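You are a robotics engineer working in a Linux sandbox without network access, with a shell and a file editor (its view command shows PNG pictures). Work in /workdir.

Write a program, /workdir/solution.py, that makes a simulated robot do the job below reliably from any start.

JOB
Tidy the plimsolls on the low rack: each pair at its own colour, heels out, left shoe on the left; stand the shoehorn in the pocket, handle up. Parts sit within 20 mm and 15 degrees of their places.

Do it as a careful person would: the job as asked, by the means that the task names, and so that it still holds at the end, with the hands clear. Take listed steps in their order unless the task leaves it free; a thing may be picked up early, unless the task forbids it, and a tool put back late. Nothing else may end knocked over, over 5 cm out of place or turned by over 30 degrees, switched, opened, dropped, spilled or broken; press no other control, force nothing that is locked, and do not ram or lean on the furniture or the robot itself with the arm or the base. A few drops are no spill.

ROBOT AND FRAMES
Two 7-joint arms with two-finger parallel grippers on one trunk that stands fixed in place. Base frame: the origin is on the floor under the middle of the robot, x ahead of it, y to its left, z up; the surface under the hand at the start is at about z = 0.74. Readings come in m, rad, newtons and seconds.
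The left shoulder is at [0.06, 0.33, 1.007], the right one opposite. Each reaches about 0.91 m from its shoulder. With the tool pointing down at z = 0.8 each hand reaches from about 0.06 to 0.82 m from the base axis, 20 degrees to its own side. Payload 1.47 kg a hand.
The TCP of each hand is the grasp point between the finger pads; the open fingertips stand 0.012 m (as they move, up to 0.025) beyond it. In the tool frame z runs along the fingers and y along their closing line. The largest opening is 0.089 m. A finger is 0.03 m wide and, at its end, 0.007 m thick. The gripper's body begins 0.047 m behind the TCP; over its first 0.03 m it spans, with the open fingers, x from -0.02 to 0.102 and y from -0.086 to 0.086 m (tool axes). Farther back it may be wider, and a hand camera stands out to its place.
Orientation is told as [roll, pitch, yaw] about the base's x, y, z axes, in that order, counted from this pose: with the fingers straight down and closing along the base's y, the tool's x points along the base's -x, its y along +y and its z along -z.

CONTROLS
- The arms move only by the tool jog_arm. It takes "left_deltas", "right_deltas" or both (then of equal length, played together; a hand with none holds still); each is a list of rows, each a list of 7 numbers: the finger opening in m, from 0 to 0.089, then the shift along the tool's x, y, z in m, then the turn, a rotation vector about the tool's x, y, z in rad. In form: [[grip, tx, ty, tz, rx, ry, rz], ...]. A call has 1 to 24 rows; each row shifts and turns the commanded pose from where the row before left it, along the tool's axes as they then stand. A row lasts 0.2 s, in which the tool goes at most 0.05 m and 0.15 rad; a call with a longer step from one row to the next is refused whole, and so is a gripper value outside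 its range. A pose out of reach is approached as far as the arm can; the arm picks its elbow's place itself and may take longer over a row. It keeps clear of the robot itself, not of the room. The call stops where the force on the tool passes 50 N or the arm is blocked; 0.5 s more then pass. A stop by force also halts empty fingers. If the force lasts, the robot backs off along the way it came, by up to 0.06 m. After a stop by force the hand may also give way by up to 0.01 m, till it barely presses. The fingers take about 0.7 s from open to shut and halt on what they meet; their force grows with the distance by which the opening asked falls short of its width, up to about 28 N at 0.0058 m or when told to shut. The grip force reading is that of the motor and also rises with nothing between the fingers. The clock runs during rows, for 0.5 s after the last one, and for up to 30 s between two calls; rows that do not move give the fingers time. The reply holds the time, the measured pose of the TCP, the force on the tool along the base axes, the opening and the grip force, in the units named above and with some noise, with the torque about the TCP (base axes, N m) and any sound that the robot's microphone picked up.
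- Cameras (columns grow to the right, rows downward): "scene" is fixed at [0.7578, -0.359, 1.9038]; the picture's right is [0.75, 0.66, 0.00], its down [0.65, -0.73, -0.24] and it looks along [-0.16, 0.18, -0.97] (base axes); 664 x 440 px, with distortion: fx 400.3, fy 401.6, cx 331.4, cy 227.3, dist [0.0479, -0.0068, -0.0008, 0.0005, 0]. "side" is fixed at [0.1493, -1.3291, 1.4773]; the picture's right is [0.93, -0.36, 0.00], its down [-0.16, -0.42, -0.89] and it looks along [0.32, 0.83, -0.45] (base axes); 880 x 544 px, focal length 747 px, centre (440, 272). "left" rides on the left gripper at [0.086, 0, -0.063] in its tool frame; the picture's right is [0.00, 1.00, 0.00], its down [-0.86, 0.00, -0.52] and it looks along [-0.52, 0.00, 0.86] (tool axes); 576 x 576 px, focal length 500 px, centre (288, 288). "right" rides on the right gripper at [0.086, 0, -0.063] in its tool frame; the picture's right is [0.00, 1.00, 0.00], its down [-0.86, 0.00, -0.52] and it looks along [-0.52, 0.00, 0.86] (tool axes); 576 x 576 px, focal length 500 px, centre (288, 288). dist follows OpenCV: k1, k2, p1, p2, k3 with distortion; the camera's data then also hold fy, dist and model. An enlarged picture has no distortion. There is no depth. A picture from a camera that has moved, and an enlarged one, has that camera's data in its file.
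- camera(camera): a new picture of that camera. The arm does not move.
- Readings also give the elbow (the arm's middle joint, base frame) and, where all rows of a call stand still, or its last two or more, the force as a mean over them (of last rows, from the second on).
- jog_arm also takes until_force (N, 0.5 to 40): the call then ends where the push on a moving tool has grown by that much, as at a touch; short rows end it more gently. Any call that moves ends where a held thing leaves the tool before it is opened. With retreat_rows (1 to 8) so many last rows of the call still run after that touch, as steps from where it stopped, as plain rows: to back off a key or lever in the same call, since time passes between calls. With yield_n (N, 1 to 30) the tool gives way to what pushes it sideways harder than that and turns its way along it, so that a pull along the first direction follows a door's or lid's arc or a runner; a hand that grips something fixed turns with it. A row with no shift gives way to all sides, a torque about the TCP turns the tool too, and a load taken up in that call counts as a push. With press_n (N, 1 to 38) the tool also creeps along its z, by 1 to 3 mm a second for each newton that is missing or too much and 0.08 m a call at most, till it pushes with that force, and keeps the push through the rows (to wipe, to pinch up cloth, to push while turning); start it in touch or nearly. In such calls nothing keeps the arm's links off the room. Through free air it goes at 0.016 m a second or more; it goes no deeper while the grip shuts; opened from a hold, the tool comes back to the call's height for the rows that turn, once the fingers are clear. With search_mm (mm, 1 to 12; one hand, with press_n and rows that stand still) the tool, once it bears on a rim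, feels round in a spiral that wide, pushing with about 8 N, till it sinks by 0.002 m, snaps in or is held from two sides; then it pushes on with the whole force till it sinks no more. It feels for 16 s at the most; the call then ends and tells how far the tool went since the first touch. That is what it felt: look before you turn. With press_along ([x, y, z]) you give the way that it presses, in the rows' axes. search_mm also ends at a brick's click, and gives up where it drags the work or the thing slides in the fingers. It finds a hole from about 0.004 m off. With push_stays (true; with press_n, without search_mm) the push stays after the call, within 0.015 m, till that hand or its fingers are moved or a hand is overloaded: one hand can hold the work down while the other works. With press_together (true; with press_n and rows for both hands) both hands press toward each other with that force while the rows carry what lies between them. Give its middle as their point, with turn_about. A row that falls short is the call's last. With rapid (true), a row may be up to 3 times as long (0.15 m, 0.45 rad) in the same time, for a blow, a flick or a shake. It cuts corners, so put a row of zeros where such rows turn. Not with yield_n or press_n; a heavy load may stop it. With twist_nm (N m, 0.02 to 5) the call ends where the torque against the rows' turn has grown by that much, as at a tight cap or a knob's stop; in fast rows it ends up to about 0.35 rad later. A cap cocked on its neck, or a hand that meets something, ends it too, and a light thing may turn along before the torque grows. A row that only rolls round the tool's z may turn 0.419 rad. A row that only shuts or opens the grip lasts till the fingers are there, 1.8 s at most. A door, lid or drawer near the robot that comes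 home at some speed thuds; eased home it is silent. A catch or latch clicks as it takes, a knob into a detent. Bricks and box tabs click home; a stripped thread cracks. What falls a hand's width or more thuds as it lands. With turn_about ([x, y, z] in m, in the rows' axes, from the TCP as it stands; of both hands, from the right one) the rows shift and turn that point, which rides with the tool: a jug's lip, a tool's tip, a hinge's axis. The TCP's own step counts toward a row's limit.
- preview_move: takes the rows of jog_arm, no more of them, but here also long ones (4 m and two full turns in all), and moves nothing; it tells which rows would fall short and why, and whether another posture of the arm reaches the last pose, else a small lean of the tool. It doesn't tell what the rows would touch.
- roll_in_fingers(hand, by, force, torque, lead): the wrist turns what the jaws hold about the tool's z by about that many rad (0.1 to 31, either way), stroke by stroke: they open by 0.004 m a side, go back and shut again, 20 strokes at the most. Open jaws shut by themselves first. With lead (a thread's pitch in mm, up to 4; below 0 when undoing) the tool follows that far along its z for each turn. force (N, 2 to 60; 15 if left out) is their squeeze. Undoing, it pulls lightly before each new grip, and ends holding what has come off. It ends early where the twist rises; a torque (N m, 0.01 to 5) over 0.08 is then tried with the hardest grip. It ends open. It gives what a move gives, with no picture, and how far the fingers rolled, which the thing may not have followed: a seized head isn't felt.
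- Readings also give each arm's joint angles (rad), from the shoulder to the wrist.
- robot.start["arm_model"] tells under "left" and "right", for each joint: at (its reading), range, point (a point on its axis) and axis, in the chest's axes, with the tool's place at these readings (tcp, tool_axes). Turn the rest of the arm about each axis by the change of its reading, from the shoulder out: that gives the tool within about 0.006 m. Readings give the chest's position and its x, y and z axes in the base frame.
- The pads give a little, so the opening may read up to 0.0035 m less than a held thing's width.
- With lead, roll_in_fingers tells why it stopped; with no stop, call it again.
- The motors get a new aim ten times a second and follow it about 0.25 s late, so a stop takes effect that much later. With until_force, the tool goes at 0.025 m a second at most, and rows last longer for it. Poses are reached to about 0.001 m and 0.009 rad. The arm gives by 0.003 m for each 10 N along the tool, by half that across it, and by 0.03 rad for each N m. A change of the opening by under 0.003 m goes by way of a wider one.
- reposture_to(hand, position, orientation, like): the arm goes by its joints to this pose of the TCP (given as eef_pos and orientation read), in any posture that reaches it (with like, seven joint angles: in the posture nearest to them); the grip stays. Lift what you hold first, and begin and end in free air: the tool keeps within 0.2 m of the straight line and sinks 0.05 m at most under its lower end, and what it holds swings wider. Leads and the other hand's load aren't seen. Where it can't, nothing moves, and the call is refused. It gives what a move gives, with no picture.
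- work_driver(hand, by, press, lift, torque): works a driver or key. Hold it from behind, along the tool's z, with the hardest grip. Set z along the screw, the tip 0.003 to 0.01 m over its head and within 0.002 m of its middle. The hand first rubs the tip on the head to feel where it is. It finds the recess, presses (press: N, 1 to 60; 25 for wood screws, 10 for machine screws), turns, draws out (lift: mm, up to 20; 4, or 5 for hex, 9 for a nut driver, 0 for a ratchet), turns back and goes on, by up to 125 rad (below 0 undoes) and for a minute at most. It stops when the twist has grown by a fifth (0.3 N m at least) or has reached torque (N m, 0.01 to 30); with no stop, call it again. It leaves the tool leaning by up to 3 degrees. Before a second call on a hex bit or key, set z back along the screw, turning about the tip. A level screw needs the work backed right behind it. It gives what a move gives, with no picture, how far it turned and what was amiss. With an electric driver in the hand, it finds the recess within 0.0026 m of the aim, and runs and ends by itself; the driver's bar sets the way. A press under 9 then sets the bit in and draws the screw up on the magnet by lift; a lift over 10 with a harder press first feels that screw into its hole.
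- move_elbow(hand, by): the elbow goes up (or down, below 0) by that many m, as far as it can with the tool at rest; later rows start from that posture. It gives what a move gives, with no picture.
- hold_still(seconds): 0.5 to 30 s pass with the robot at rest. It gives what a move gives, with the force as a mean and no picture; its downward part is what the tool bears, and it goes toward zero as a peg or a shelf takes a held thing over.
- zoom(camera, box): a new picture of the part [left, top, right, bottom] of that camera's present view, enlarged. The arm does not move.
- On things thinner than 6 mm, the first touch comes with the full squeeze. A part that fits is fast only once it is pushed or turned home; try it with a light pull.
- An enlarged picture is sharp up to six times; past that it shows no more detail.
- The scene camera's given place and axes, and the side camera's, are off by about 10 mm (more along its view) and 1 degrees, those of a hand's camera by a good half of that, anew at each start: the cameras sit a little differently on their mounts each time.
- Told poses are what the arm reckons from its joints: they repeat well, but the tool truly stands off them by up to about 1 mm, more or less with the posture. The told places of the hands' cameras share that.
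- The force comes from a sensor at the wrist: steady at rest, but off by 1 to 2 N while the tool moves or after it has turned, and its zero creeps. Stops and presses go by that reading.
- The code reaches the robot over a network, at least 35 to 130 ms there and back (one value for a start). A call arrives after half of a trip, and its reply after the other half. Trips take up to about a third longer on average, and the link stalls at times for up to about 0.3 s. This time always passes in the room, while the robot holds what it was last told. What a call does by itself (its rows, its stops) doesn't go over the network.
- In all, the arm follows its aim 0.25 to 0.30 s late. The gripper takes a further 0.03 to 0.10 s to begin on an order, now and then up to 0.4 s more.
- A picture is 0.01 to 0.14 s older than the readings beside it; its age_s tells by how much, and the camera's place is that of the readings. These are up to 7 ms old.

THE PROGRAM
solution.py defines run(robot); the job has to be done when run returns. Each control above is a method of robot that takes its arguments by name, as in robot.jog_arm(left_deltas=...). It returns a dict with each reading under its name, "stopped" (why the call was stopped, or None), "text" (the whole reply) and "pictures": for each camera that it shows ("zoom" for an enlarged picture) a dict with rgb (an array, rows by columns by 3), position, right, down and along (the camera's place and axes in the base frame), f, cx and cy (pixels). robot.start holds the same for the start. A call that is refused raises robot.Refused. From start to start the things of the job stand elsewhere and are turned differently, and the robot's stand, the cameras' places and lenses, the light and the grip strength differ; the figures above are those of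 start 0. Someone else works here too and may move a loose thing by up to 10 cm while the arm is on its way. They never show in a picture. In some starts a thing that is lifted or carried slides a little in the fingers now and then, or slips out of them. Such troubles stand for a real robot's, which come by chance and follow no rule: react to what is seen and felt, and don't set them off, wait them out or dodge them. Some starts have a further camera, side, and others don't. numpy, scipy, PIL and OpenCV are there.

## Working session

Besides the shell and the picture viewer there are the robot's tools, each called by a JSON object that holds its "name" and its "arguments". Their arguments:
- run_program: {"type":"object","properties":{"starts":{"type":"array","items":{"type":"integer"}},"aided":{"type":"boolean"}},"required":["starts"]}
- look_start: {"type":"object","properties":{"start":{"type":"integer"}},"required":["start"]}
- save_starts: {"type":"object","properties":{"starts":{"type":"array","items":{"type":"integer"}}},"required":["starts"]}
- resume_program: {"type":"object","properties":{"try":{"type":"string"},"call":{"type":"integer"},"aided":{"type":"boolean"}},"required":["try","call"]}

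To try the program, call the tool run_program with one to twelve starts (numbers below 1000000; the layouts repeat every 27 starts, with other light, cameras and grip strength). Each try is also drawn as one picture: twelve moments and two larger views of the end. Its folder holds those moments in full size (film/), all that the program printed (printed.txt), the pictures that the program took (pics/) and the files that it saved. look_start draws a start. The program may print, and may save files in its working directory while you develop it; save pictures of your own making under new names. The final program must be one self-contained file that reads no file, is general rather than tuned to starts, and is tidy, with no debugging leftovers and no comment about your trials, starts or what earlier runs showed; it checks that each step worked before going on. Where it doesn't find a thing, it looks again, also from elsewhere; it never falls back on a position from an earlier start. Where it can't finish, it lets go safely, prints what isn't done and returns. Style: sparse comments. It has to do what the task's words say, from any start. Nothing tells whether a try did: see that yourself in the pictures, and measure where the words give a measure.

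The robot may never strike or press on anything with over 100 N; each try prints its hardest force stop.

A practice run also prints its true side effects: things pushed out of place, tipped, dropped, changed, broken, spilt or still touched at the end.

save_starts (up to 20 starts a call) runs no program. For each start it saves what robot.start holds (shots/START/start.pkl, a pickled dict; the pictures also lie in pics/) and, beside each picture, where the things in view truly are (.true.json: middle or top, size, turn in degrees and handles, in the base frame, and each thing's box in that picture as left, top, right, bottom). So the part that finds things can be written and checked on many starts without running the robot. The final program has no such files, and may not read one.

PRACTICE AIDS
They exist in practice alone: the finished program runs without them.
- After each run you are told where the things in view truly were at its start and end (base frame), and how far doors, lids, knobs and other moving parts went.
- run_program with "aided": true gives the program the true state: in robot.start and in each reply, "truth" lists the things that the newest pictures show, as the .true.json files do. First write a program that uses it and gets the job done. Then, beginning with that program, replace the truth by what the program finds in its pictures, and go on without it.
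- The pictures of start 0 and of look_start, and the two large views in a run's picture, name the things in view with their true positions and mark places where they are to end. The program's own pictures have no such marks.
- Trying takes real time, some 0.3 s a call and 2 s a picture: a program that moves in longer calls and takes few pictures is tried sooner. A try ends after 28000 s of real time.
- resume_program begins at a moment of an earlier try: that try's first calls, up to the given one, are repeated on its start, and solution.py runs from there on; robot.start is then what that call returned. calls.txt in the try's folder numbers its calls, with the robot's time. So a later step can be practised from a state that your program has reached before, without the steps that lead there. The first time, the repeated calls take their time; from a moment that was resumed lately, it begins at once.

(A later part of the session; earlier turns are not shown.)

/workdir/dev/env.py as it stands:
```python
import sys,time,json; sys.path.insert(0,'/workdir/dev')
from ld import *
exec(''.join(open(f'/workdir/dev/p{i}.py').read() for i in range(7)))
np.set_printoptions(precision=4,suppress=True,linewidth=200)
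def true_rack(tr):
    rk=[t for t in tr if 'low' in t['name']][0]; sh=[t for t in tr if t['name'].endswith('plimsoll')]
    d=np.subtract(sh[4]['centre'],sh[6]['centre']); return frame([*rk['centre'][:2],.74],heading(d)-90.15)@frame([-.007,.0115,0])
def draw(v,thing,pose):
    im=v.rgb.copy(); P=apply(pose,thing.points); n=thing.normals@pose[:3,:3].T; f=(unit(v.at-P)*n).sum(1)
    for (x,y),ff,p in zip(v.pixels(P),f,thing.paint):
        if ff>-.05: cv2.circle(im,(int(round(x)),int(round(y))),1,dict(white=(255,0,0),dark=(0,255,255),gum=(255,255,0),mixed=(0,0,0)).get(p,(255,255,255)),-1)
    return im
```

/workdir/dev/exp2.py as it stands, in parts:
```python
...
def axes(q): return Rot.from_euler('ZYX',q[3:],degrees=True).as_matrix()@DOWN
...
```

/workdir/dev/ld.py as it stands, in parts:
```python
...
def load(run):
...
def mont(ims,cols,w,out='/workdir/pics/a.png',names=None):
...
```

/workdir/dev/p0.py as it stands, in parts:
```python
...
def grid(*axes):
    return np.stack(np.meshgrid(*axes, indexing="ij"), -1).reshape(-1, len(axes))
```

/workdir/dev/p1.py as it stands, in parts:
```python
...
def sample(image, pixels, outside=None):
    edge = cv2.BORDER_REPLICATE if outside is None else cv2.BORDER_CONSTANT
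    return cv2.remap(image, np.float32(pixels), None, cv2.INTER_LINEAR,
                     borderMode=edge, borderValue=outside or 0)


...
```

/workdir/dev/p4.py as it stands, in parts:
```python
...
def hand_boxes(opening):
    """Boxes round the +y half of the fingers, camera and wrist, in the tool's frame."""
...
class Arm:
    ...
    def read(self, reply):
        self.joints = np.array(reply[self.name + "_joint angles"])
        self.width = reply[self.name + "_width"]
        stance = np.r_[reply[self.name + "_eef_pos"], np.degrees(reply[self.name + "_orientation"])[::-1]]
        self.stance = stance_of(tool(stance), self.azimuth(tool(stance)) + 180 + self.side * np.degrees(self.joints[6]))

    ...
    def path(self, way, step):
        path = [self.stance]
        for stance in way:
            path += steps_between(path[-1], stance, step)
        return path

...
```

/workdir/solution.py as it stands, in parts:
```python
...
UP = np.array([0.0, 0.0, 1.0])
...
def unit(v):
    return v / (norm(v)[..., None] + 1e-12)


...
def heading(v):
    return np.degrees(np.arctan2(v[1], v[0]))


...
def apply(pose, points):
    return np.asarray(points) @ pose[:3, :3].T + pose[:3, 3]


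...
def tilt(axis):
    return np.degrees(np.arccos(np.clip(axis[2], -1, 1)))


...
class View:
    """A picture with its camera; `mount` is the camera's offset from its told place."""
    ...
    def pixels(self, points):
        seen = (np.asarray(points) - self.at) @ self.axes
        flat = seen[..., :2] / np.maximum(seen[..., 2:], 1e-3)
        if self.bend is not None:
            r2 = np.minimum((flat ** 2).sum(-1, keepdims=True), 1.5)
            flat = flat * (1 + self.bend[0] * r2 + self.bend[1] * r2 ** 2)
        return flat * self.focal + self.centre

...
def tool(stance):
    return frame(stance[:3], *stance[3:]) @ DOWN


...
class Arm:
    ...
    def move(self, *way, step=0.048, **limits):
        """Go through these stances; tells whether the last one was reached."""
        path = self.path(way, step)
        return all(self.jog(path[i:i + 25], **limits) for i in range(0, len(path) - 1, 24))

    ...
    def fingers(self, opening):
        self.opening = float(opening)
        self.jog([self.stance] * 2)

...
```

```bash
cd /workdir && head -12 runs/009_start10/calls.txt | cut -c1-200; grep -c . runs/009_start10/calls.txt; grep -B1 'confirm.*False' runs/009_start10/trace.txt | grep score | cut -c1-80 | tr '\n' ';'; echo;  grep -B1 'confirm.*False' runs/009_start26/trace.txt | grep score | cut -c1-80| tr '\n' ';'; ls runs/009_start10; grep -n camera runs/009_start10/calls.txt | sed -n '18,26p' | cut -c1-150; cat dev/p3.py
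```

```text
1 1.7 s jog_arm
2 4.9 s jog_arm
3 4.9 s camera
4 11.1 s jog_arm
5 14.7 s jog_arm
6 14.8 s camera
7 17.6 s jog_arm
8 17.6 s camera
9 20.0 s jog_arm
10 20.1 s camera
11 23.1 s jog_arm
12 23.2 s camera
539
  127 #68   score yellow R plimsoll 0.38;  254 #139   score orange L plimsoll 0.41;  290 #153   score orange L plimsoll 0.41;  311 #165   score orange L plimsoll 0.42;  335 #177   score orange L plimsoll 0.43;  368 #191   score orange L plimsoll 0.43;  400 #205   score orange L plimsoll 0.4;  431 #219   score orange L plimsoll 0.39;  454 #231   score orange L plimsoll 0.44;  685 #373   score pink L plimsoll 0.39;
  216 #129   score green R plimsoll 0.42;  295 #177   score blue L plimsoll 0.43;  304 #184   score blue L plimsoll 0.45;  313 #191   score blue L plimsoll 0.45;  323 #198   score blue L plimsoll 0.38;  332 #205   score blue L plimsoll 0.44;  392 #238   score green R plimsoll 0.42;  414 #250   score green R plimsoll 0.36;  874 #517   score shoehorn 0.37;  961 #565   score shoehorn 0.39;calls.txt
film
film.png
pics
printed.txt
solution.py
trace.txt
40:40 70.6 s camera
42:42 73.7 s camera
46:46 86.0 s camera
48:48 89.1 s camera
50:50 92.2 s camera
53:53 99.4 s camera
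55:55 102.5 s camera
57:57 105.7 s camera
59:59 108.7 s camera
# ---------------------------------------------------------------- the rack
# Its frame lies on the table under the middle of the bars, with x toward the board of cards.

BARS = 0.045
BOARD = 0.100
CARD_PITCH = 0.172
CARD_LETTER = np.array([0.0332, 0.109])  # size and height
POCKET = np.array([0.0, -0.5487, 0.075])
POCKET_FLOOR = 0.011
SLOTS = {"L": 0.0395, "R": -0.0395}


def card_middle(index):
    return (2.5 - index) * CARD_PITCH


def rack_cloud():
    along = np.arange(-0.535, 0.536, 0.005)
    arc = np.radians(np.arange(0, 181, 3))
    parts = [grid([0.100, 0.106], along[3:-3], [0.06, 0.08, 0.1, 0.115, 0.132]),
             grid([-0.093, -0.068, -0.024, 0.021, 0.065], along, [0.045]),
             grid(np.arange(-0.093, 0.104, 0.005), [-0.535, -0.52, 0.52, 0.535], [0.025, 0.049]),
             grid(np.arange(-0.024, 0.025, 0.004), [-0.0115, 0.0115], [-0.04, -0.02, 0]) + POCKET]
    for end, (out, side) in itertools.product((-0.527, 0.527), ((0.0065, 0), (0, 0.0065), (0, -0.0065))):
        parts.append(np.stack([0.005 + (0.092 + out) * np.cos(arc), end + side + 0 * arc,
                               0.047 + (0.072 + out) * np.sin(arc)], -1))
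    return np.vstack(parts)


def rough_rack(view):
    """The row of shoes as seen from afar; x points away from the robot."""
    xs, ys = np.arange(0.1, 1.1, 0.01), np.arange(-1.1, 1.1, 0.01)
    found = []
    for yaw in range(-30, 31):
        pixels = view.pixels(apply(frame(yaw=yaw), grid(xs, ys, [TABLE + 0.07]))).reshape(len(xs), -1, 2)
        flat = {name: np.float32(sample(view.maps[name], pixels, 0)) / 255 for name in (*COLOURS, "red")}
        inner = {name: cv2.boxFilter(m, -1, (105, 19), normalize=False) for name, m in flat.items()}
        outer = cv2.boxFilter(flat["red"], -1, (125, 29), normalize=False) - inner["red"]
        score = sum(np.minimum(inner[c] / 60, 1) for c in COLOURS) / 6 + outer / 1630 - inner["red"] / 1995
        i, j = np.unravel_index(score.argmax(), score.shape)
        found.append((score.max(), frame(yaw=yaw) @ frame([xs[i], ys[j], TABLE])))
    return max(found, key=lambda f: f[0])


def letter_level(view, letter):
    """The height of a letter on a card or on a shoe that stands on the rack, else None."""
    at = view.on_plane(letter.at + np.outer([0.5, -0.5], letter.span[:, 0]), UP * (TABLE + CARD_LETTER[1]))
    size = norm(at[0] - at[1]) / CARD_LETTER[0]
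    if abs(size - 1) < 0.15 and letter.paper in COLOURS:
        return CARD_LETTER[1]
    if 0.45 < size < 0.62 and letter.paper == "white":
        return BARS + LABELS[letter.side][0, 2]
    return None


def landmarks(views):
    """Sightings of the letters, grouped by letter."""
    groups = {}
    for view in views:
        for letter in view.letters:
            level = letter_level(view, letter)
            if level:
                colour = letter.paper if level == CARD_LETTER[1] else letter.around
                groups.setdefault((level, colour, letter.side), []).append((view, letter))
    return groups


def calibrate(views):
    """The camera offset with which all views agree on where the letters are, or None."""
    groups = {key: seen for key, seen in landmarks(views).items() if len(seen) > 1}
    if sum(map(len, groups.values())) < 16:
        return None

    def scatter(x):
        for view in views:
            view.remount(x[:6])
        out = [x * [0.02, 0.02, 0.02, 0.015, 0.015, 0.015, 0.3]]
        for (level, _, _), seen in groups.items():
            spots = np.array([view.on_plane(letter.at, UP * (TABLE + level + x[6])) for view, letter in seen])
            out.append(np.ravel(spots - np.roll(spots, 1, 0)))
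        return np.concatenate(out)

    x = least_squares(scatter, np.zeros(7), loss="soft_l1", f_scale=0.001, x_scale=0.01).x
    x = least_squares(scatter, x, loss="cauchy", f_scale=0.0007, x_scale=0.01).x
    return x[:6] if np.percentile(abs(scatter(x)), 80) < 0.0015 else None


def read_cards(views, order=None):
    """The rack's pose and the colours of its cards from left to right, or None."""
    seen = [(view.on_plane(letter.at + np.outer([0, 0.5, -0.5], letter.span[:, 0]), UP * (TABLE + level)),
             colour, side)
            for (level, colour, side), group in landmarks(views).items() if level == CARD_LETTER[1]
            for view, letter in group]
    if len({colour for _, colour, _ in seen}) < (4 if order else len(COLOURS)):
        return None
    leftward = unit(np.median([at[2] - at[1] for at, _, _ in seen], 0))
    order = order or sorted(COLOURS, key=lambda c: -np.median([at[0] @ leftward for at, k, _ in seen if k == c]))
    spots = np.array([at[0] for at, _, _ in seen])
    places = np.array([[BOARD, card_middle(order.index(colour)) + SLOTS[side], 0] for _, colour, side in seen])

    def errors(x):
        return (apply(frame([x[0], x[1], TABLE], x[2]), places) - spots)[:, :2].ravel()

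    x = least_squares(errors, [*spots.mean(0)[:2], heading(leftward) - 90]).x
    x = least_squares(errors, x, loss="soft_l1", f_scale=0.001).x
    return (frame([x[0], x[1], TABLE], x[2]), order) if np.percentile(abs(errors(x)), 80) < 0.004 else None


def find_pocket(view, rack, expected):
    """The middle of the pocket's dark rim, in the rack's frame, or None."""
    shifts = grid(np.arange(-0.012, 0.012, 0.0005), np.arange(-0.008, 0.008, 0.0005), [0])
    outward = np.sign(expected[1])

    def darkness(grow):
        rim = np.vstack([grid(np.linspace(-0.02, 0.02, 12), [outward * (0.0115 + grow)], [0]),
                         grid([-0.0235 - grow, 0.0235 + grow], outward * np.linspace(-0.002, 0.009, 6), [0])])
        pixels = view.pixels(apply(rack, expected + shifts[:, None] + rim))
        return 1 - sample(view.maps["red"], pixels).mean(1) / 255

    contrast = darkness(-0.0007) + darkness(-0.002) - darkness(0.0007) - darkness(0.002)
    return expected + shifts[contrast.argmax()] if contrast.max() > 1 else None


def table_depth(views, site):
    """How far the bare table reaches from the rack's middle line toward the robot."""
    depths = np.arange(0.17, 0.30, 0.002)
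    spots = apply(site, grid(-depths, np.arange(-0.4, 0.4, 0.02), [0]))
    bare = np.max([sample(v.maps["red"], v.pixels(spots).reshape(len(depths), -1, 2), 0) for v in views], 0).mean(1)
    return depths[np.argmax(np.r_[bare[:-1] < 0.4 * bare[0], True])]


def purple_patches(view, site):
    """Middles of patches on the table that may be the shoehorn."""
    xs, ys = np.arange(-0.35, 0.15, 0.004), np.arange(-0.8, 0.8, 0.004)
    flat = sample(view.maps["purple"], view.pixels(apply(site, grid(xs, ys, [0.008]))).reshape(len(xs), -1, 2), 0)
    _, _, boxes, middles = cv2.connectedComponentsWithStats(np.uint8(flat > 150))
    return [apply(site, [xs[int(row)], ys[int(column)], 0.008])
            for box, (column, row) in zip(boxes[1:], middles[1:]) if 50 < box[4] < 450]
```

```bash
cd /workdir && cat dev/ld.py; cat runs/009_start10/pics/007_left.json; cat >> dev/env.py <<'E'
import glob,os
def picfile(run,n):
    calls=[int(l.split()[0]) for l in open(f'/workdir/runs/{run}/calls.txt') if l.split()[3] in('camera','zoom')]
    fs=sorted((f for f in glob.glob(f'/workdir/runs/{run}/pics/*.png') if not os.path.basename(f).startswith('000')),key=lambda f:int(os.path.basename(f).split('_')[0]))
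    assert len(fs)==len(calls),(len(fs),len(calls))
    return fs[max(i for i,c in enumerate(calls) if c<=n)]
def pic(run,n):
    f=picfile(run,n); d=json.load(open(f[:-3]+'json')); d['rgb']=cv2.imread(f)[...,::-1].copy(); return d
E
cat > /tmp/a.py <<'E'
exec(open('/workdir/dev/env.py').read())
mont([pic('009_start10',n)['rgb'] for n in (68,139,153,373,89)]+[pic('009_start26',n)['rgb'] for n in (129,177,102)],4,380)
E
python3 /tmp/a.py
```

```text
import pickle,cv2,numpy as np
def load(run):
    st,log=pickle.load(open(f'/workdir/runs/{run}/log.pkl','rb'))
    out=[]
    for e in log:
        if len(e)==3:
            c,tag,r=e
            if r['pictures']: out.append((c,tag,r['pictures'][c] if c in r['pictures'] else list(r['pictures'].values())[0],r.get('truth'),None,None))
        else:
            p=dict(e[2]); p['rgb']=cv2.imdecode(p['rgb'],1); out.append((e[0],e[1],p,*e[3:]))
    return st,out
def mont(ims,cols,w,out='/workdir/pics/a.png',names=None):
    ims=[cv2.resize(i,(w,int(w*i.shape[0]/i.shape[1])),interpolation=cv2.INTER_AREA if w<i.shape[1] else cv2.INTER_CUBIC) for i in ims]
    ims=[np.dstack([i]*3) if i.ndim==2 else i for i in ims]
    h=max(i.shape[0] for i in ims); W=np.zeros((h*((len(ims)+cols-1)//cols),w*cols,3),np.uint8)
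    for k,i in enumerate(ims):
        i=np.ascontiguousarray(i.astype(np.uint8)); cv2.putText(i,str(names[k] if names else k),(3,14),0,.45,(255,255,0))
        W[h*(k//cols):h*(k//cols)+i.shape[0],w*(k%cols):w*(k%cols)+w]=i
    cv2.imwrite(out,W[...,::-1])
{"position": [0.5397, 0.1913, 1.105], "right": [-0.4066, 0.9136, 0.0036], "down": [0.8426, 0.3734, 0.3882], "along": [0.3533, 0.1608, -0.9216], "f": 499.9, "cx": 288.0, "cy": 288.0, "age_s": 0.096}
```

View /workdir/pics/a.png

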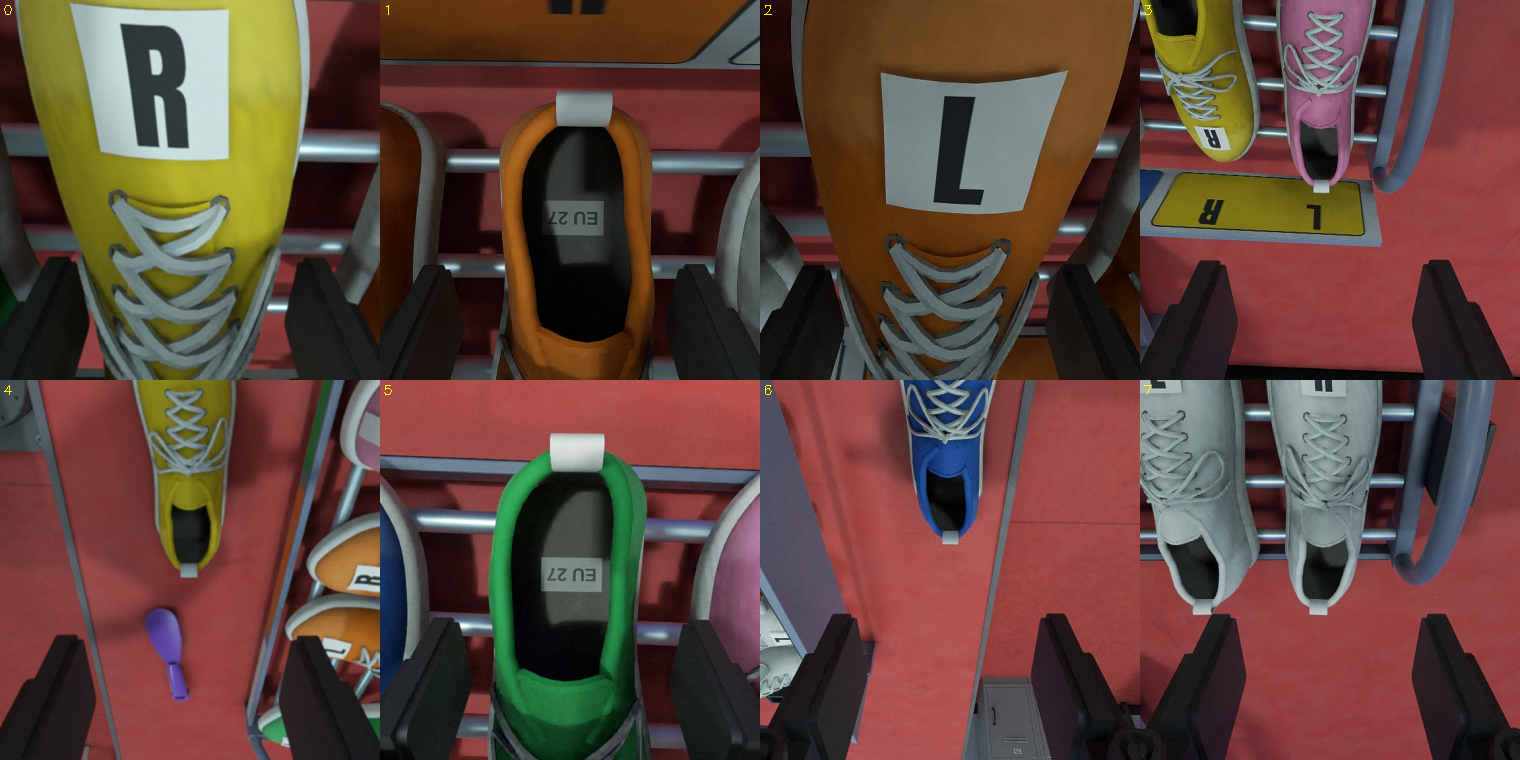

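```bash
cd /workdir && cat > /tmp/a.py <<'E'
exec(open('/workdir/dev/env.py').read())
mont([pic('009_start10',n)['rgb'] for n in (519,524,531,536,538)]+[pic('009_start26',n)['rgb'] for n in (624,632,700)],4,380)
E
python3 /tmp/a.py; sed -n '/#429 MOVE/,/#477 MOVE/p' runs/009_start26/trace.txt | cut -c1-200
```

```text
  724 #429 MOVE shoehorn right [ 0.032  0.     0.    12.   ] cost 283 [-0.15  -0.436  0.007] y-91 t2 -> [-0.2   -0.35   0.007] y90 t2 real 906
  728 #430     jog_ r 8 [ 0.3   -0.5    1.061] [-127.    0.   -0.] j [ 0.7 -1.1 -0.7  2.3 -0.6  1.8 -0.8] w 0.0887 F [-0.1, 0.2, 0.7] 
  730 #432     jog_ r 7 [ 0.418 -0.31   0.944] [-92.  -2.  12.] j [ 1.1 -0.8 -0.9  2.6 -0.9  1.1 -0.8] w 0.0284 F [-0.2, 0.1, 0.4] 
  730 #433   score shoehorn 0.6
  730 #433   confirm shoehorn True true [0.438, -0.278, 0.747] y-92.0 t88 d[-1. -2.  0.] misfit 9.000
  732 #434     jog_ r 4 [ 0.419 -0.311  0.83 ] [-92.  -2.  12.] j [ 1.3 -0.6 -1.3  2.7 -1.1  0.7 -0.7] w 0.0284 F [-0.2, -0.1, 0.6] 
  735 #435     jog_ r 14 [ 0.428 -0.311  0.777] [-92.  -2.  13.] j [ 1.6 -0.4 -1.7  2.7 -1.3  0.5 -0.5] w 0.0284 F [-1.2, -0.6, 0.1] stopped in row 13 (right hand): the force on the tool passed its li
  735 #435 !! STOP stopped in row 13 (right hand): the force on the tool passed its limit at 50 N (the readin
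  736 #436     jog_ r 1 [ 0.428 -0.311  0.781] [-92.  -2.  13.] j [ 1.6 -0.5 -1.7  2.7 -1.2  0.5 -0.6] w 0.0284 F [-1.4, 0.2, 0.0] 
  737 #437     jog_ r 3 [ 0.415 -0.31   0.838] [-92.  -2.  13.] j [ 1.2 -0.6 -1.2  2.7 -1.1  0.7 -0.7] w 0.0284 F [-0.2, -0.1, -0.1] 
  737 #437 !! pick failed shoehorn
  740 #438     jog_ r 12 [ 0.299 -0.499  1.061] [-133.   -0.    0.] j [ 0.7 -1.1 -0.7  2.3 -0.6  1.8 -0.7] w 0.0284 F [0.1, 0.0, 0.2] 
  742 #439     jog_ r 8 [ 0.437 -0.26   1.015] [-91.  15.   0.] j [ 1.4 -0.8 -1.   2.3 -0.5  1.3 -1. ] w 0.0887 F [0.0, -0.3, -0.2] 
  746 #441     jog_ r 12 [ 0.456 -0.28   1.015] [179.  15.   0.] j [ 0.8 -0.6 -0.6  2.4 -0.4  1.   0.5] w 0.0887 F [-0.1, 0.0, 0.2] 
  749 #443     jog_ r 12 [ 0.436 -0.299  1.014] [89. 15. -0.] j [ 0.5 -0.3 -0.3  2.2 -0.3  1.3  2. ] w 0.0887 F [0.0, -0.1, -0.2] 
  749 #444   search shoehorn [ 0.437 -0.28   0.8  ] [ 0.437 -0.28   0.745] y-92 t9 0.78
  749 #444 find shoehorn True flat [-0.151 -0.436  0.007] y-91 t2 2.0 t88 d[-1. -2.  0.]
  749 #444 MOVE shoehorn right [ 0.055  0.     0.    12.   ] cost 336 [-0.151 -0.436  0.007] y-91 t2 -> [-0.2   -0.35   0.007] y90 t2 real 966
  757 #446     jog_ r 24 [ 0.417 -0.334  0.944] [-93.  -2.  12.] j [ 1.  -0.8 -0.9  2.6 -0.8  1.1 -0.9] w 0.0287 F [0.0, 0.0, 0.0] 
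  758 #447     jog_ r 1 [ 0.417 -0.334  0.944] [-93.  -2.  12.] j [ 1.  -0.8 -0.9  2.6 -0.8  1.1 -0.9] w 0.0287 F [-0.1, 0.2, 0.0] 
  758 #448   score shoehorn 0.55
  758 #448   confirm shoehorn True true [0.438, -0.278, 0.747] y-92.0 t88 d[-1. -2.  0.] misfit 9.000
  759 #449     jog_ r 4 [ 0.417 -0.335  0.83 ] [-92.  -2.  12.] j [ 1.1 -0.5 -1.2  2.7 -1.   0.6 -0.8] w 0.0287 F [-0.2, -0.1, -0.4] 
  762 #450     jog_ r 14 [ 0.427 -0.333  0.785] [-92.  -2.  12.] j [ 1.5 -0.3 -1.6  2.7 -1.   0.4 -0.8] w 0.0287 F [0.0, 0.0, -0.2] stopped in row 12 (right hand): the force on the tool changed by as 
  763 #451     jog_ r 1 [ 0.426 -0.333  0.788] [-92.  -2.  12.] j [ 1.4 -0.3 -1.6  2.7 -1.   0.4 -0.8] w 0.0287 F [0.5, -0.1, 0.0] 
  764 #452     jog_ r 3 [ 0.414 -0.333  0.847] [-92.  -2.  12.] j [ 1.  -0.6 -1.1  2.7 -1.   0.7 -0.8] w 0.0287 F [0.1, -0.2, 0.0] 
  764 #452 !! pick failed shoehorn
  767 #453     jog_ r 11 [ 0.3  -0.5   1.06] [-129.    0.    0.] j [ 0.6 -1.  -0.7  2.3 -0.6  1.7 -0.8] w 0.0287 F [0.4, 0.2, 0.2] 
  770 #454     jog_ r 8 [ 0.437 -0.26   1.015] [-91.  15.  -0.] j [ 1.3 -0.7 -1.   2.3 -0.4  1.2 -1.1] w 0.0884 F [0.3, 0.0, 0.2] 
  773 #456     jog_ r 12 [ 0.456 -0.281  1.014] [179.  15.   0.] j [ 0.7 -0.5 -0.5  2.4 -0.4  1.   0.4] w 0.0884 F [0.0, 0.1, 0.3] 
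  776 #458     jog_ r 12 [ 0.437 -0.298  1.015] [89. 15.  0.] j [ 0.4 -0.3 -0.2  2.2 -0.3  1.3  1.9] w 0.0884 F [0.1, 0.1, 0.0] 
  776 #459   search shoehorn [ 0.437 -0.28   0.8  ] [ 0.437 -0.28   0.745] y-92 t21 0.76
  776 #459 find shoehorn True flat [-0.151 -0.436  0.007] y-91 t2 2.0 t88 d[-1. -2.  0.]
  776 #459 MOVE shoehorn right [ 0.032  0.     0.    22.   ] cost 389 [-0.151 -0.436  0.007] y-91 t2 -> [-0.2   -0.4    0.007] y90 t2 real 1035
  784 #461     jog_ r 24 [ 0.404 -0.31   0.946] [-99.  -1.  21.] j [ 0.8 -0.8 -0.6  2.8 -0.8  0.9 -0.7] w 0.0292 F [0.2, -0.2, 0.1] 
  785 #462     jog_ r 2 [ 0.402 -0.31   0.944] [-92.  -2.  23.] j [ 0.8 -0.9 -0.7  2.8 -0.9  0.9 -0.8] w 0.0292 F [0.2, 0.0, -0.2] 
  785 #463   score shoehorn 0.64
  785 #463   confirm shoehorn True true [0.438, -0.278, 0.747] y-92.0 t88 d[-1. -2.  0.] misfit 9.000
  786 #464     jog_ r 4 [ 0.403 -0.31   0.829] [-92.  -2.  22.] j [ 0.8 -0.4 -0.9  2.9 -1.2  0.4 -0.6] w 0.0292 F [0.3, 0.2, 0.1] 
  790 #465     jog_ r 14 [ 0.426 -0.31   0.771] [-92.  -2.  22.] j [ 0.5  0.1 -0.6  2.6 -2.  -0.1  0.4] w 0.0292 F [-0.7, -0.2, 3.4] stopped in row 14 (right hand): the force on the tool changed by as
  791 #466     jog_ r 1 [ 0.425 -0.31   0.773] [-92.  -2.  22.] j [ 0.5  0.1 -0.7  2.6 -1.9 -0.1  0.3] w 0.0292 F [0.0, 0.2, -0.2] 
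  791 #467   score shoehorn 0.65
  791 #467   confirm shoehorn True true [0.438, -0.278, 0.747] y-92.0 t88 d[-1. -2.  0.] misfit 9.000
  792 #468     jog_ r 1 [ 0.425 -0.31   0.774] [-92.  -2.  22.] j [ 0.6  0.1 -0.7  2.6 -1.9 -0.1  0.3] w 0.0139 F [-0.2, 0.3, 5.3] 
  794 #469     jog_ r 3 [ 0.422 -0.312  0.787] [-92.  -2.  22.] j [ 0.8  0.  -0.9  2.7 -1.5 -0.  -0.2] w 0.0 F [-0.3, -0.7, 0.2] stopped in row 2 (right hand): the held thing left the tool; the comman
  794 #469 !! STOP stopped in row 2 (right hand): the held thing left the tool; the commanded pose is now the
  795 #470     jog_ r 1 [ 0.423 -0.31   0.786] [-92.  -2.  22.] j [ 0.8  0.  -0.9  2.7 -1.5 -0.  -0.2] w 0.0287 F [0.1, 0.0, -0.3] 
  796 #471     jog_ r 1 [ 0.422 -0.31   0.816] [-92.  -2.  22.] j [ 0.7 -0.2 -0.8  2.8 -1.2  0.2 -0.6] w 0.0287 F [-0.2, 0.1, -0.4] 
  799 #472     jog_ r 10 [ 0.436 -0.263  1.014] [-91.  15.   0.] j [ 1.1 -0.6 -0.9  2.3 -0.2  1.2 -1.2] w 0.0887 F [-0.1, -0.1, -0.3] 
  802 #474     jog_ r 12 [ 0.455 -0.281  1.014] [179.  15.  -0.] j [ 0.6 -0.5 -0.4  2.4 -0.3  1.   0.4] w 0.0887 F [0.3, -0.3, 0.2] 
  806 #476     jog_ r 12 [ 0.435 -0.301  1.014] [89. 15. -0.] j [ 0.2 -0.3 -0.   2.2 -0.3  1.3  1.9] w 0.0887 F [0.2, 0.1, -0.3] 
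  806 #477   search shoehorn [ 0.435 -0.281  0.8  ] [ 0.44  -0.279  0.746] y-91 t7 0.76
  806 #477 find shoehorn True flat [-0.147 -0.435  0.007] y-90 t2 7.0 t88 d[-1. -1.  0.]
  806 #477 MOVE shoehorn right [ 0.032  0.     0.    22.   ] cost 390 [-0.147 -0.435  0.007] y-90 t2 -> [-0.2   -0.4    0.007] y90 t2 real 1102
```

View /workdir/pics/a.png

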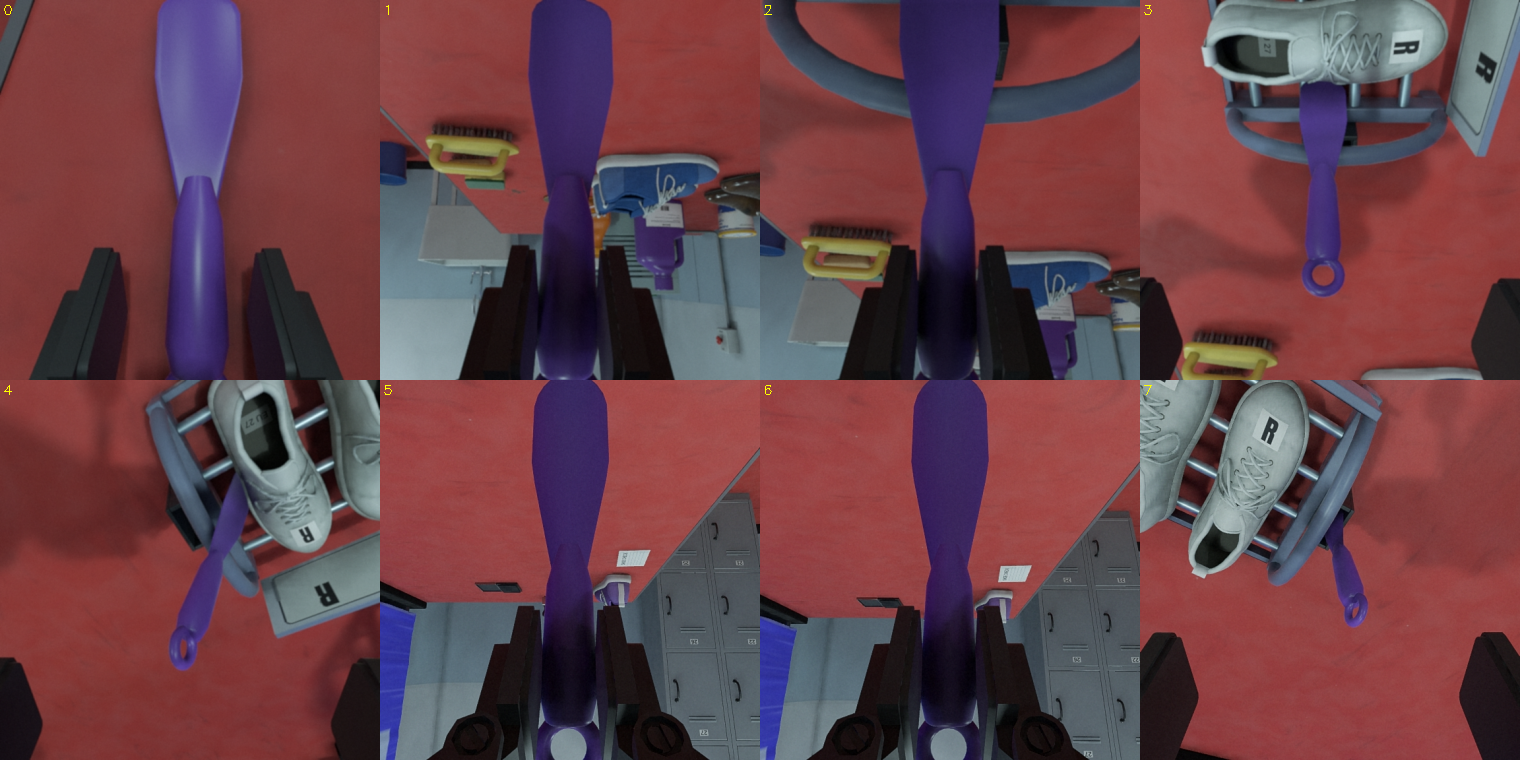

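```bash
cd /workdir && cat > dev/exp3.py <<'E'
import pickle
def run(robot):
    a=Arm(robot,"right"); out=[]
    side=View(robot.start["pictures"]["side"])
    at=np.array([0.36,-0.45,1.05]); d=unit(at+UP*.07-side.at); h=heading(d); e=tilt(d)-90
    for st,ops in ((np.r_[at,h,-e,0],(0.089,0.064,0.04,0.029,0.02)),(np.r_[at,h+90,0,-e],(0.029,)),(np.r_[at,h+180,e,0],(0.089,0.064,0.04,0.029))):
        print(a.move(st),a.stance.round(3),(d@tool(a.stance)[:3,:3]).round(3))
        for o in ops:
            a.fingers(o)
            c=side.pixels(apply(tool(a.stance),[0,0,-0.12]))
            r=robot.zoom(camera="side",box=[int(c[0]-140),int(max(c[1]-140,0)),int(c[0]+140),int(max(c[1]-140,0)+280)])
            out.append((a.stance,a.width,r["pictures"]["zoom"]))
    pickle.dump(out,open("hand.pkl","wb"))
E
cat dev/p[0-4].py dev/exp3.py > solution.py
```

```text
(no output)
```

{"name": "run_program", "arguments": {"starts": [0], "aided": true}}

```text
start 0: the program ran to its end; ended at 26 s after 24 calls; force stops 0; side effects: none; picture: runs/010_start0/film.png
truly, at the start (base frame, m): low plimsoll rack middle [0.575, -0.113, 0.806], turned -89.0 degrees; yellow plimsoll middle [0.568, 0.023, 0.819], turned 2.0 degrees; yellow plimsoll middle [0.57, -0.493, 0.819], turned 179.0 degrees; blue plimsoll middle [0.561, 0.118, 0.819], turned 180.0 degrees; blue plimsoll middle [0.563, 0.195, 0.819], turned 178.0 degrees; pink plimsoll middle [0.558, 0.369, 0.819], turned -177.0 degrees; pink plimsoll middle [0.569, -0.226, 0.819], turned -1.0 degrees; green plimsoll middle [0.57, -0.57, 0.819], turned -177.0 degrees; green plimsoll middle [0.566, 0.29, 0.819], turned 2.0 degrees; orange plimsoll middle [0.568, -0.398, 0.819], turned -179.0 degrees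; orange plimsoll middle [0.57, -0.321, 0.819], turned 178.0 degrees; white plimsoll middle [0.567, -0.146, 0.818], turned 179.0 degrees; white plimsoll middle [0.569, -0.054, 0.819], turned -2.0 degrees; shoehorn middle [0.378, -0.403, 0.747], turned -70.0 degrees
truly, at the end (base frame, m): low plimsoll rack middle [0.575, -0.113, 0.806], turned -89.0 degrees; yellow plimsoll middle [0.568, 0.023, 0.819], turned 2.0 degrees; yellow plimsoll middle [0.57, -0.493, 0.819], turned 179.0 degrees; blue plimsoll middle [0.561, 0.118, 0.819], turned 180.0 degrees; blue plimsoll middle [0.563, 0.195, 0.819], turned 178.0 degrees; pink plimsoll middle [0.558, 0.369, 0.819], turned -177.0 degrees; pink plimsoll middle [0.569, -0.226, 0.819], turned -1.0 degrees; green plimsoll middle [0.57, -0.57, 0.819], turned -177.0 degrees; green plimsoll middle [0.566, 0.29, 0.819], turned 2.0 degrees; orange plimsoll middle [0.568, -0.398, 0.819], turned -179.0 degrees; orange plimsoll middle [0.57, -0.321, 0.819], turned 178.0 degrees; white plimsoll middle [0.567, -0.146, 0.818], turned 179.0 degrees; white plimsoll middle [0.569, -0.054, 0.819], turned -2.0 degrees; shoehorn middle [0.378, -0.403, 0.747], turned -70.0 degrees
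True [  0.36   -0.45    1.05   76.375 -21.601   0.   ] [-0.729  0.002  0.684]
True [ 3.60000e-01 -4.50000e-01  1.05000e+00  1.66731e+02  1.15000e-01
 -2.16010e+01] [ 0.003 -0.729  0.684]
True [  0.361  -0.45    1.05  256.581  21.601   0.   ] [0.729 0.001 0.684]
```

```bash
cd /workdir && sed -i 's/e=tilt(d)-90/e=90-tilt(d)/' dev/exp3.py && cat dev/p[0-4].py dev/exp3.py > solution.py
```

```text
(no output)
```

{"name": "run_program", "arguments": {"starts": [0], "aided": true}}

```text
start 0: the program ran to its end; ended at 26 s after 24 calls; force stops 0; side effects: none; picture: runs/011_start0/film.png
truly, at the start (base frame, m): low plimsoll rack middle [0.575, -0.113, 0.806], turned -89.0 degrees; yellow plimsoll middle [0.568, 0.023, 0.819], turned 2.0 degrees; yellow plimsoll middle [0.57, -0.493, 0.819], turned 179.0 degrees; blue plimsoll middle [0.561, 0.118, 0.819], turned 180.0 degrees; blue plimsoll middle [0.563, 0.195, 0.819], turned 178.0 degrees; pink plimsoll middle [0.558, 0.369, 0.819], turned -177.0 degrees; pink plimsoll middle [0.569, -0.226, 0.819], turned -1.0 degrees; green plimsoll middle [0.57, -0.57, 0.819], turned -177.0 degrees; green plimsoll middle [0.566, 0.29, 0.819], turned 2.0 degrees; orange plimsoll middle [0.568, -0.398, 0.819], turned -179.0 degrees; orange plimsoll middle [0.57, -0.321, 0.819], turned 178.0 degrees; white plimsoll middle [0.567, -0.146, 0.818], turned 179.0 degrees; white plimsoll middle [0.569, -0.054, 0.819], turned -2.0 degrees; shoehorn middle [0.378, -0.403, 0.747], turned -70.0 degrees
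truly, at the end (base frame, m): low plimsoll rack middle [0.575, -0.113, 0.806], turned -89.0 degrees; yellow plimsoll middle [0.568, 0.023, 0.819], turned 2.0 degrees; yellow plimsoll middle [0.57, -0.493, 0.819], turned 179.0 degrees; blue plimsoll middle [0.561, 0.118, 0.819], turned 180.0 degrees; blue plimsoll middle [0.563, 0.195, 0.819], turned 178.0 degrees; pink plimsoll middle [0.558, 0.369, 0.819], turned -177.0 degrees; pink plimsoll middle [0.569, -0.226, 0.819], turned -1.0 degrees; green plimsoll middle [0.57, -0.57, 0.819], turned -177.0 degrees; green plimsoll middle [0.566, 0.29, 0.819], turned 2.0 degrees; orange plimsoll middle [0.568, -0.398, 0.819], turned -179.0 degrees; orange plimsoll middle [0.57, -0.321, 0.819], turned 178.0 degrees; white plimsoll middle [0.567, -0.146, 0.818], turned 179.0 degrees; white plimsoll middle [0.569, -0.054, 0.819], turned -2.0 degrees; shoehorn middle [0.378, -0.403, 0.747], turned -70.0 degrees
True [ 0.361 -0.45   1.051 76.375 21.429 -0.115] [-1.     0.002  0.002]
True [  0.361  -0.45    1.05  166.387   0.     21.601] [-0.002 -1.    -0.001]
True [ 3.60000e-01 -4.50000e-01  1.05000e+00  2.56696e+02 -2.18300e+01
 -1.15000e-01] [ 1.     0.003 -0.005]
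```

```bash
cd /workdir && cat > dev/h1.py <<'E'
exec(open('/workdir/dev/env.py').read())
L=pickle.load(open('/workdir/runs/011_start0/hand.pkl','rb')); ims=[]
for i in (6,7,9,5):
    st,w,p=L[i]; v=View(p); T=tool(st)
    u=np.arange(-.125,.125,.0005); z=np.arange(-.26,.06,.0005)
    P=grid(z,u)[:,::-1]; P=np.c_[0*P[:,0],P] if i!=5 else np.c_[P[:,0]+.02,0*P[:,0],P[:,1]]
    off=np.array(eval(sys.argv[1]))
    im=sample(v.rgb,v.pixels(apply(T,P)+v.axes[:,:2]@off/1000).reshape(len(z),-1,2),0); im=np.uint8(255*(im/255)**.6)
    for k in range(-120,121,20):
        c=int((k+125)*2); im[::4,c]=(255,255,0); cv2.putText(im,str(k+(20 if i==5 else 0)),(c-12,635),0,.33,(0,255,255))
    for k in range(-240,41,20):
        r=int((k+260)*2); im[r,::4]=(255,255,0); cv2.putText(im,str(k),(0,r),0,.33,(0,255,255))
    for b in hand_boxes(w):
        for s in (1,-1):
            a=b[:,1]*s if i!=5 else b[:,0]-.02
            cv2.rectangle(im,(int((a[0]+.125)*2000),int((b[0,2]+.26)*2000)),(int((a[1]+.125)*2000),int((b[1,2]+.26)*2000)),(0,255,0))
    ims.append(im)
mont(ims,4,500)
E
python3 dev/h1.py '(0,0)'
```

```text
(no output)
```

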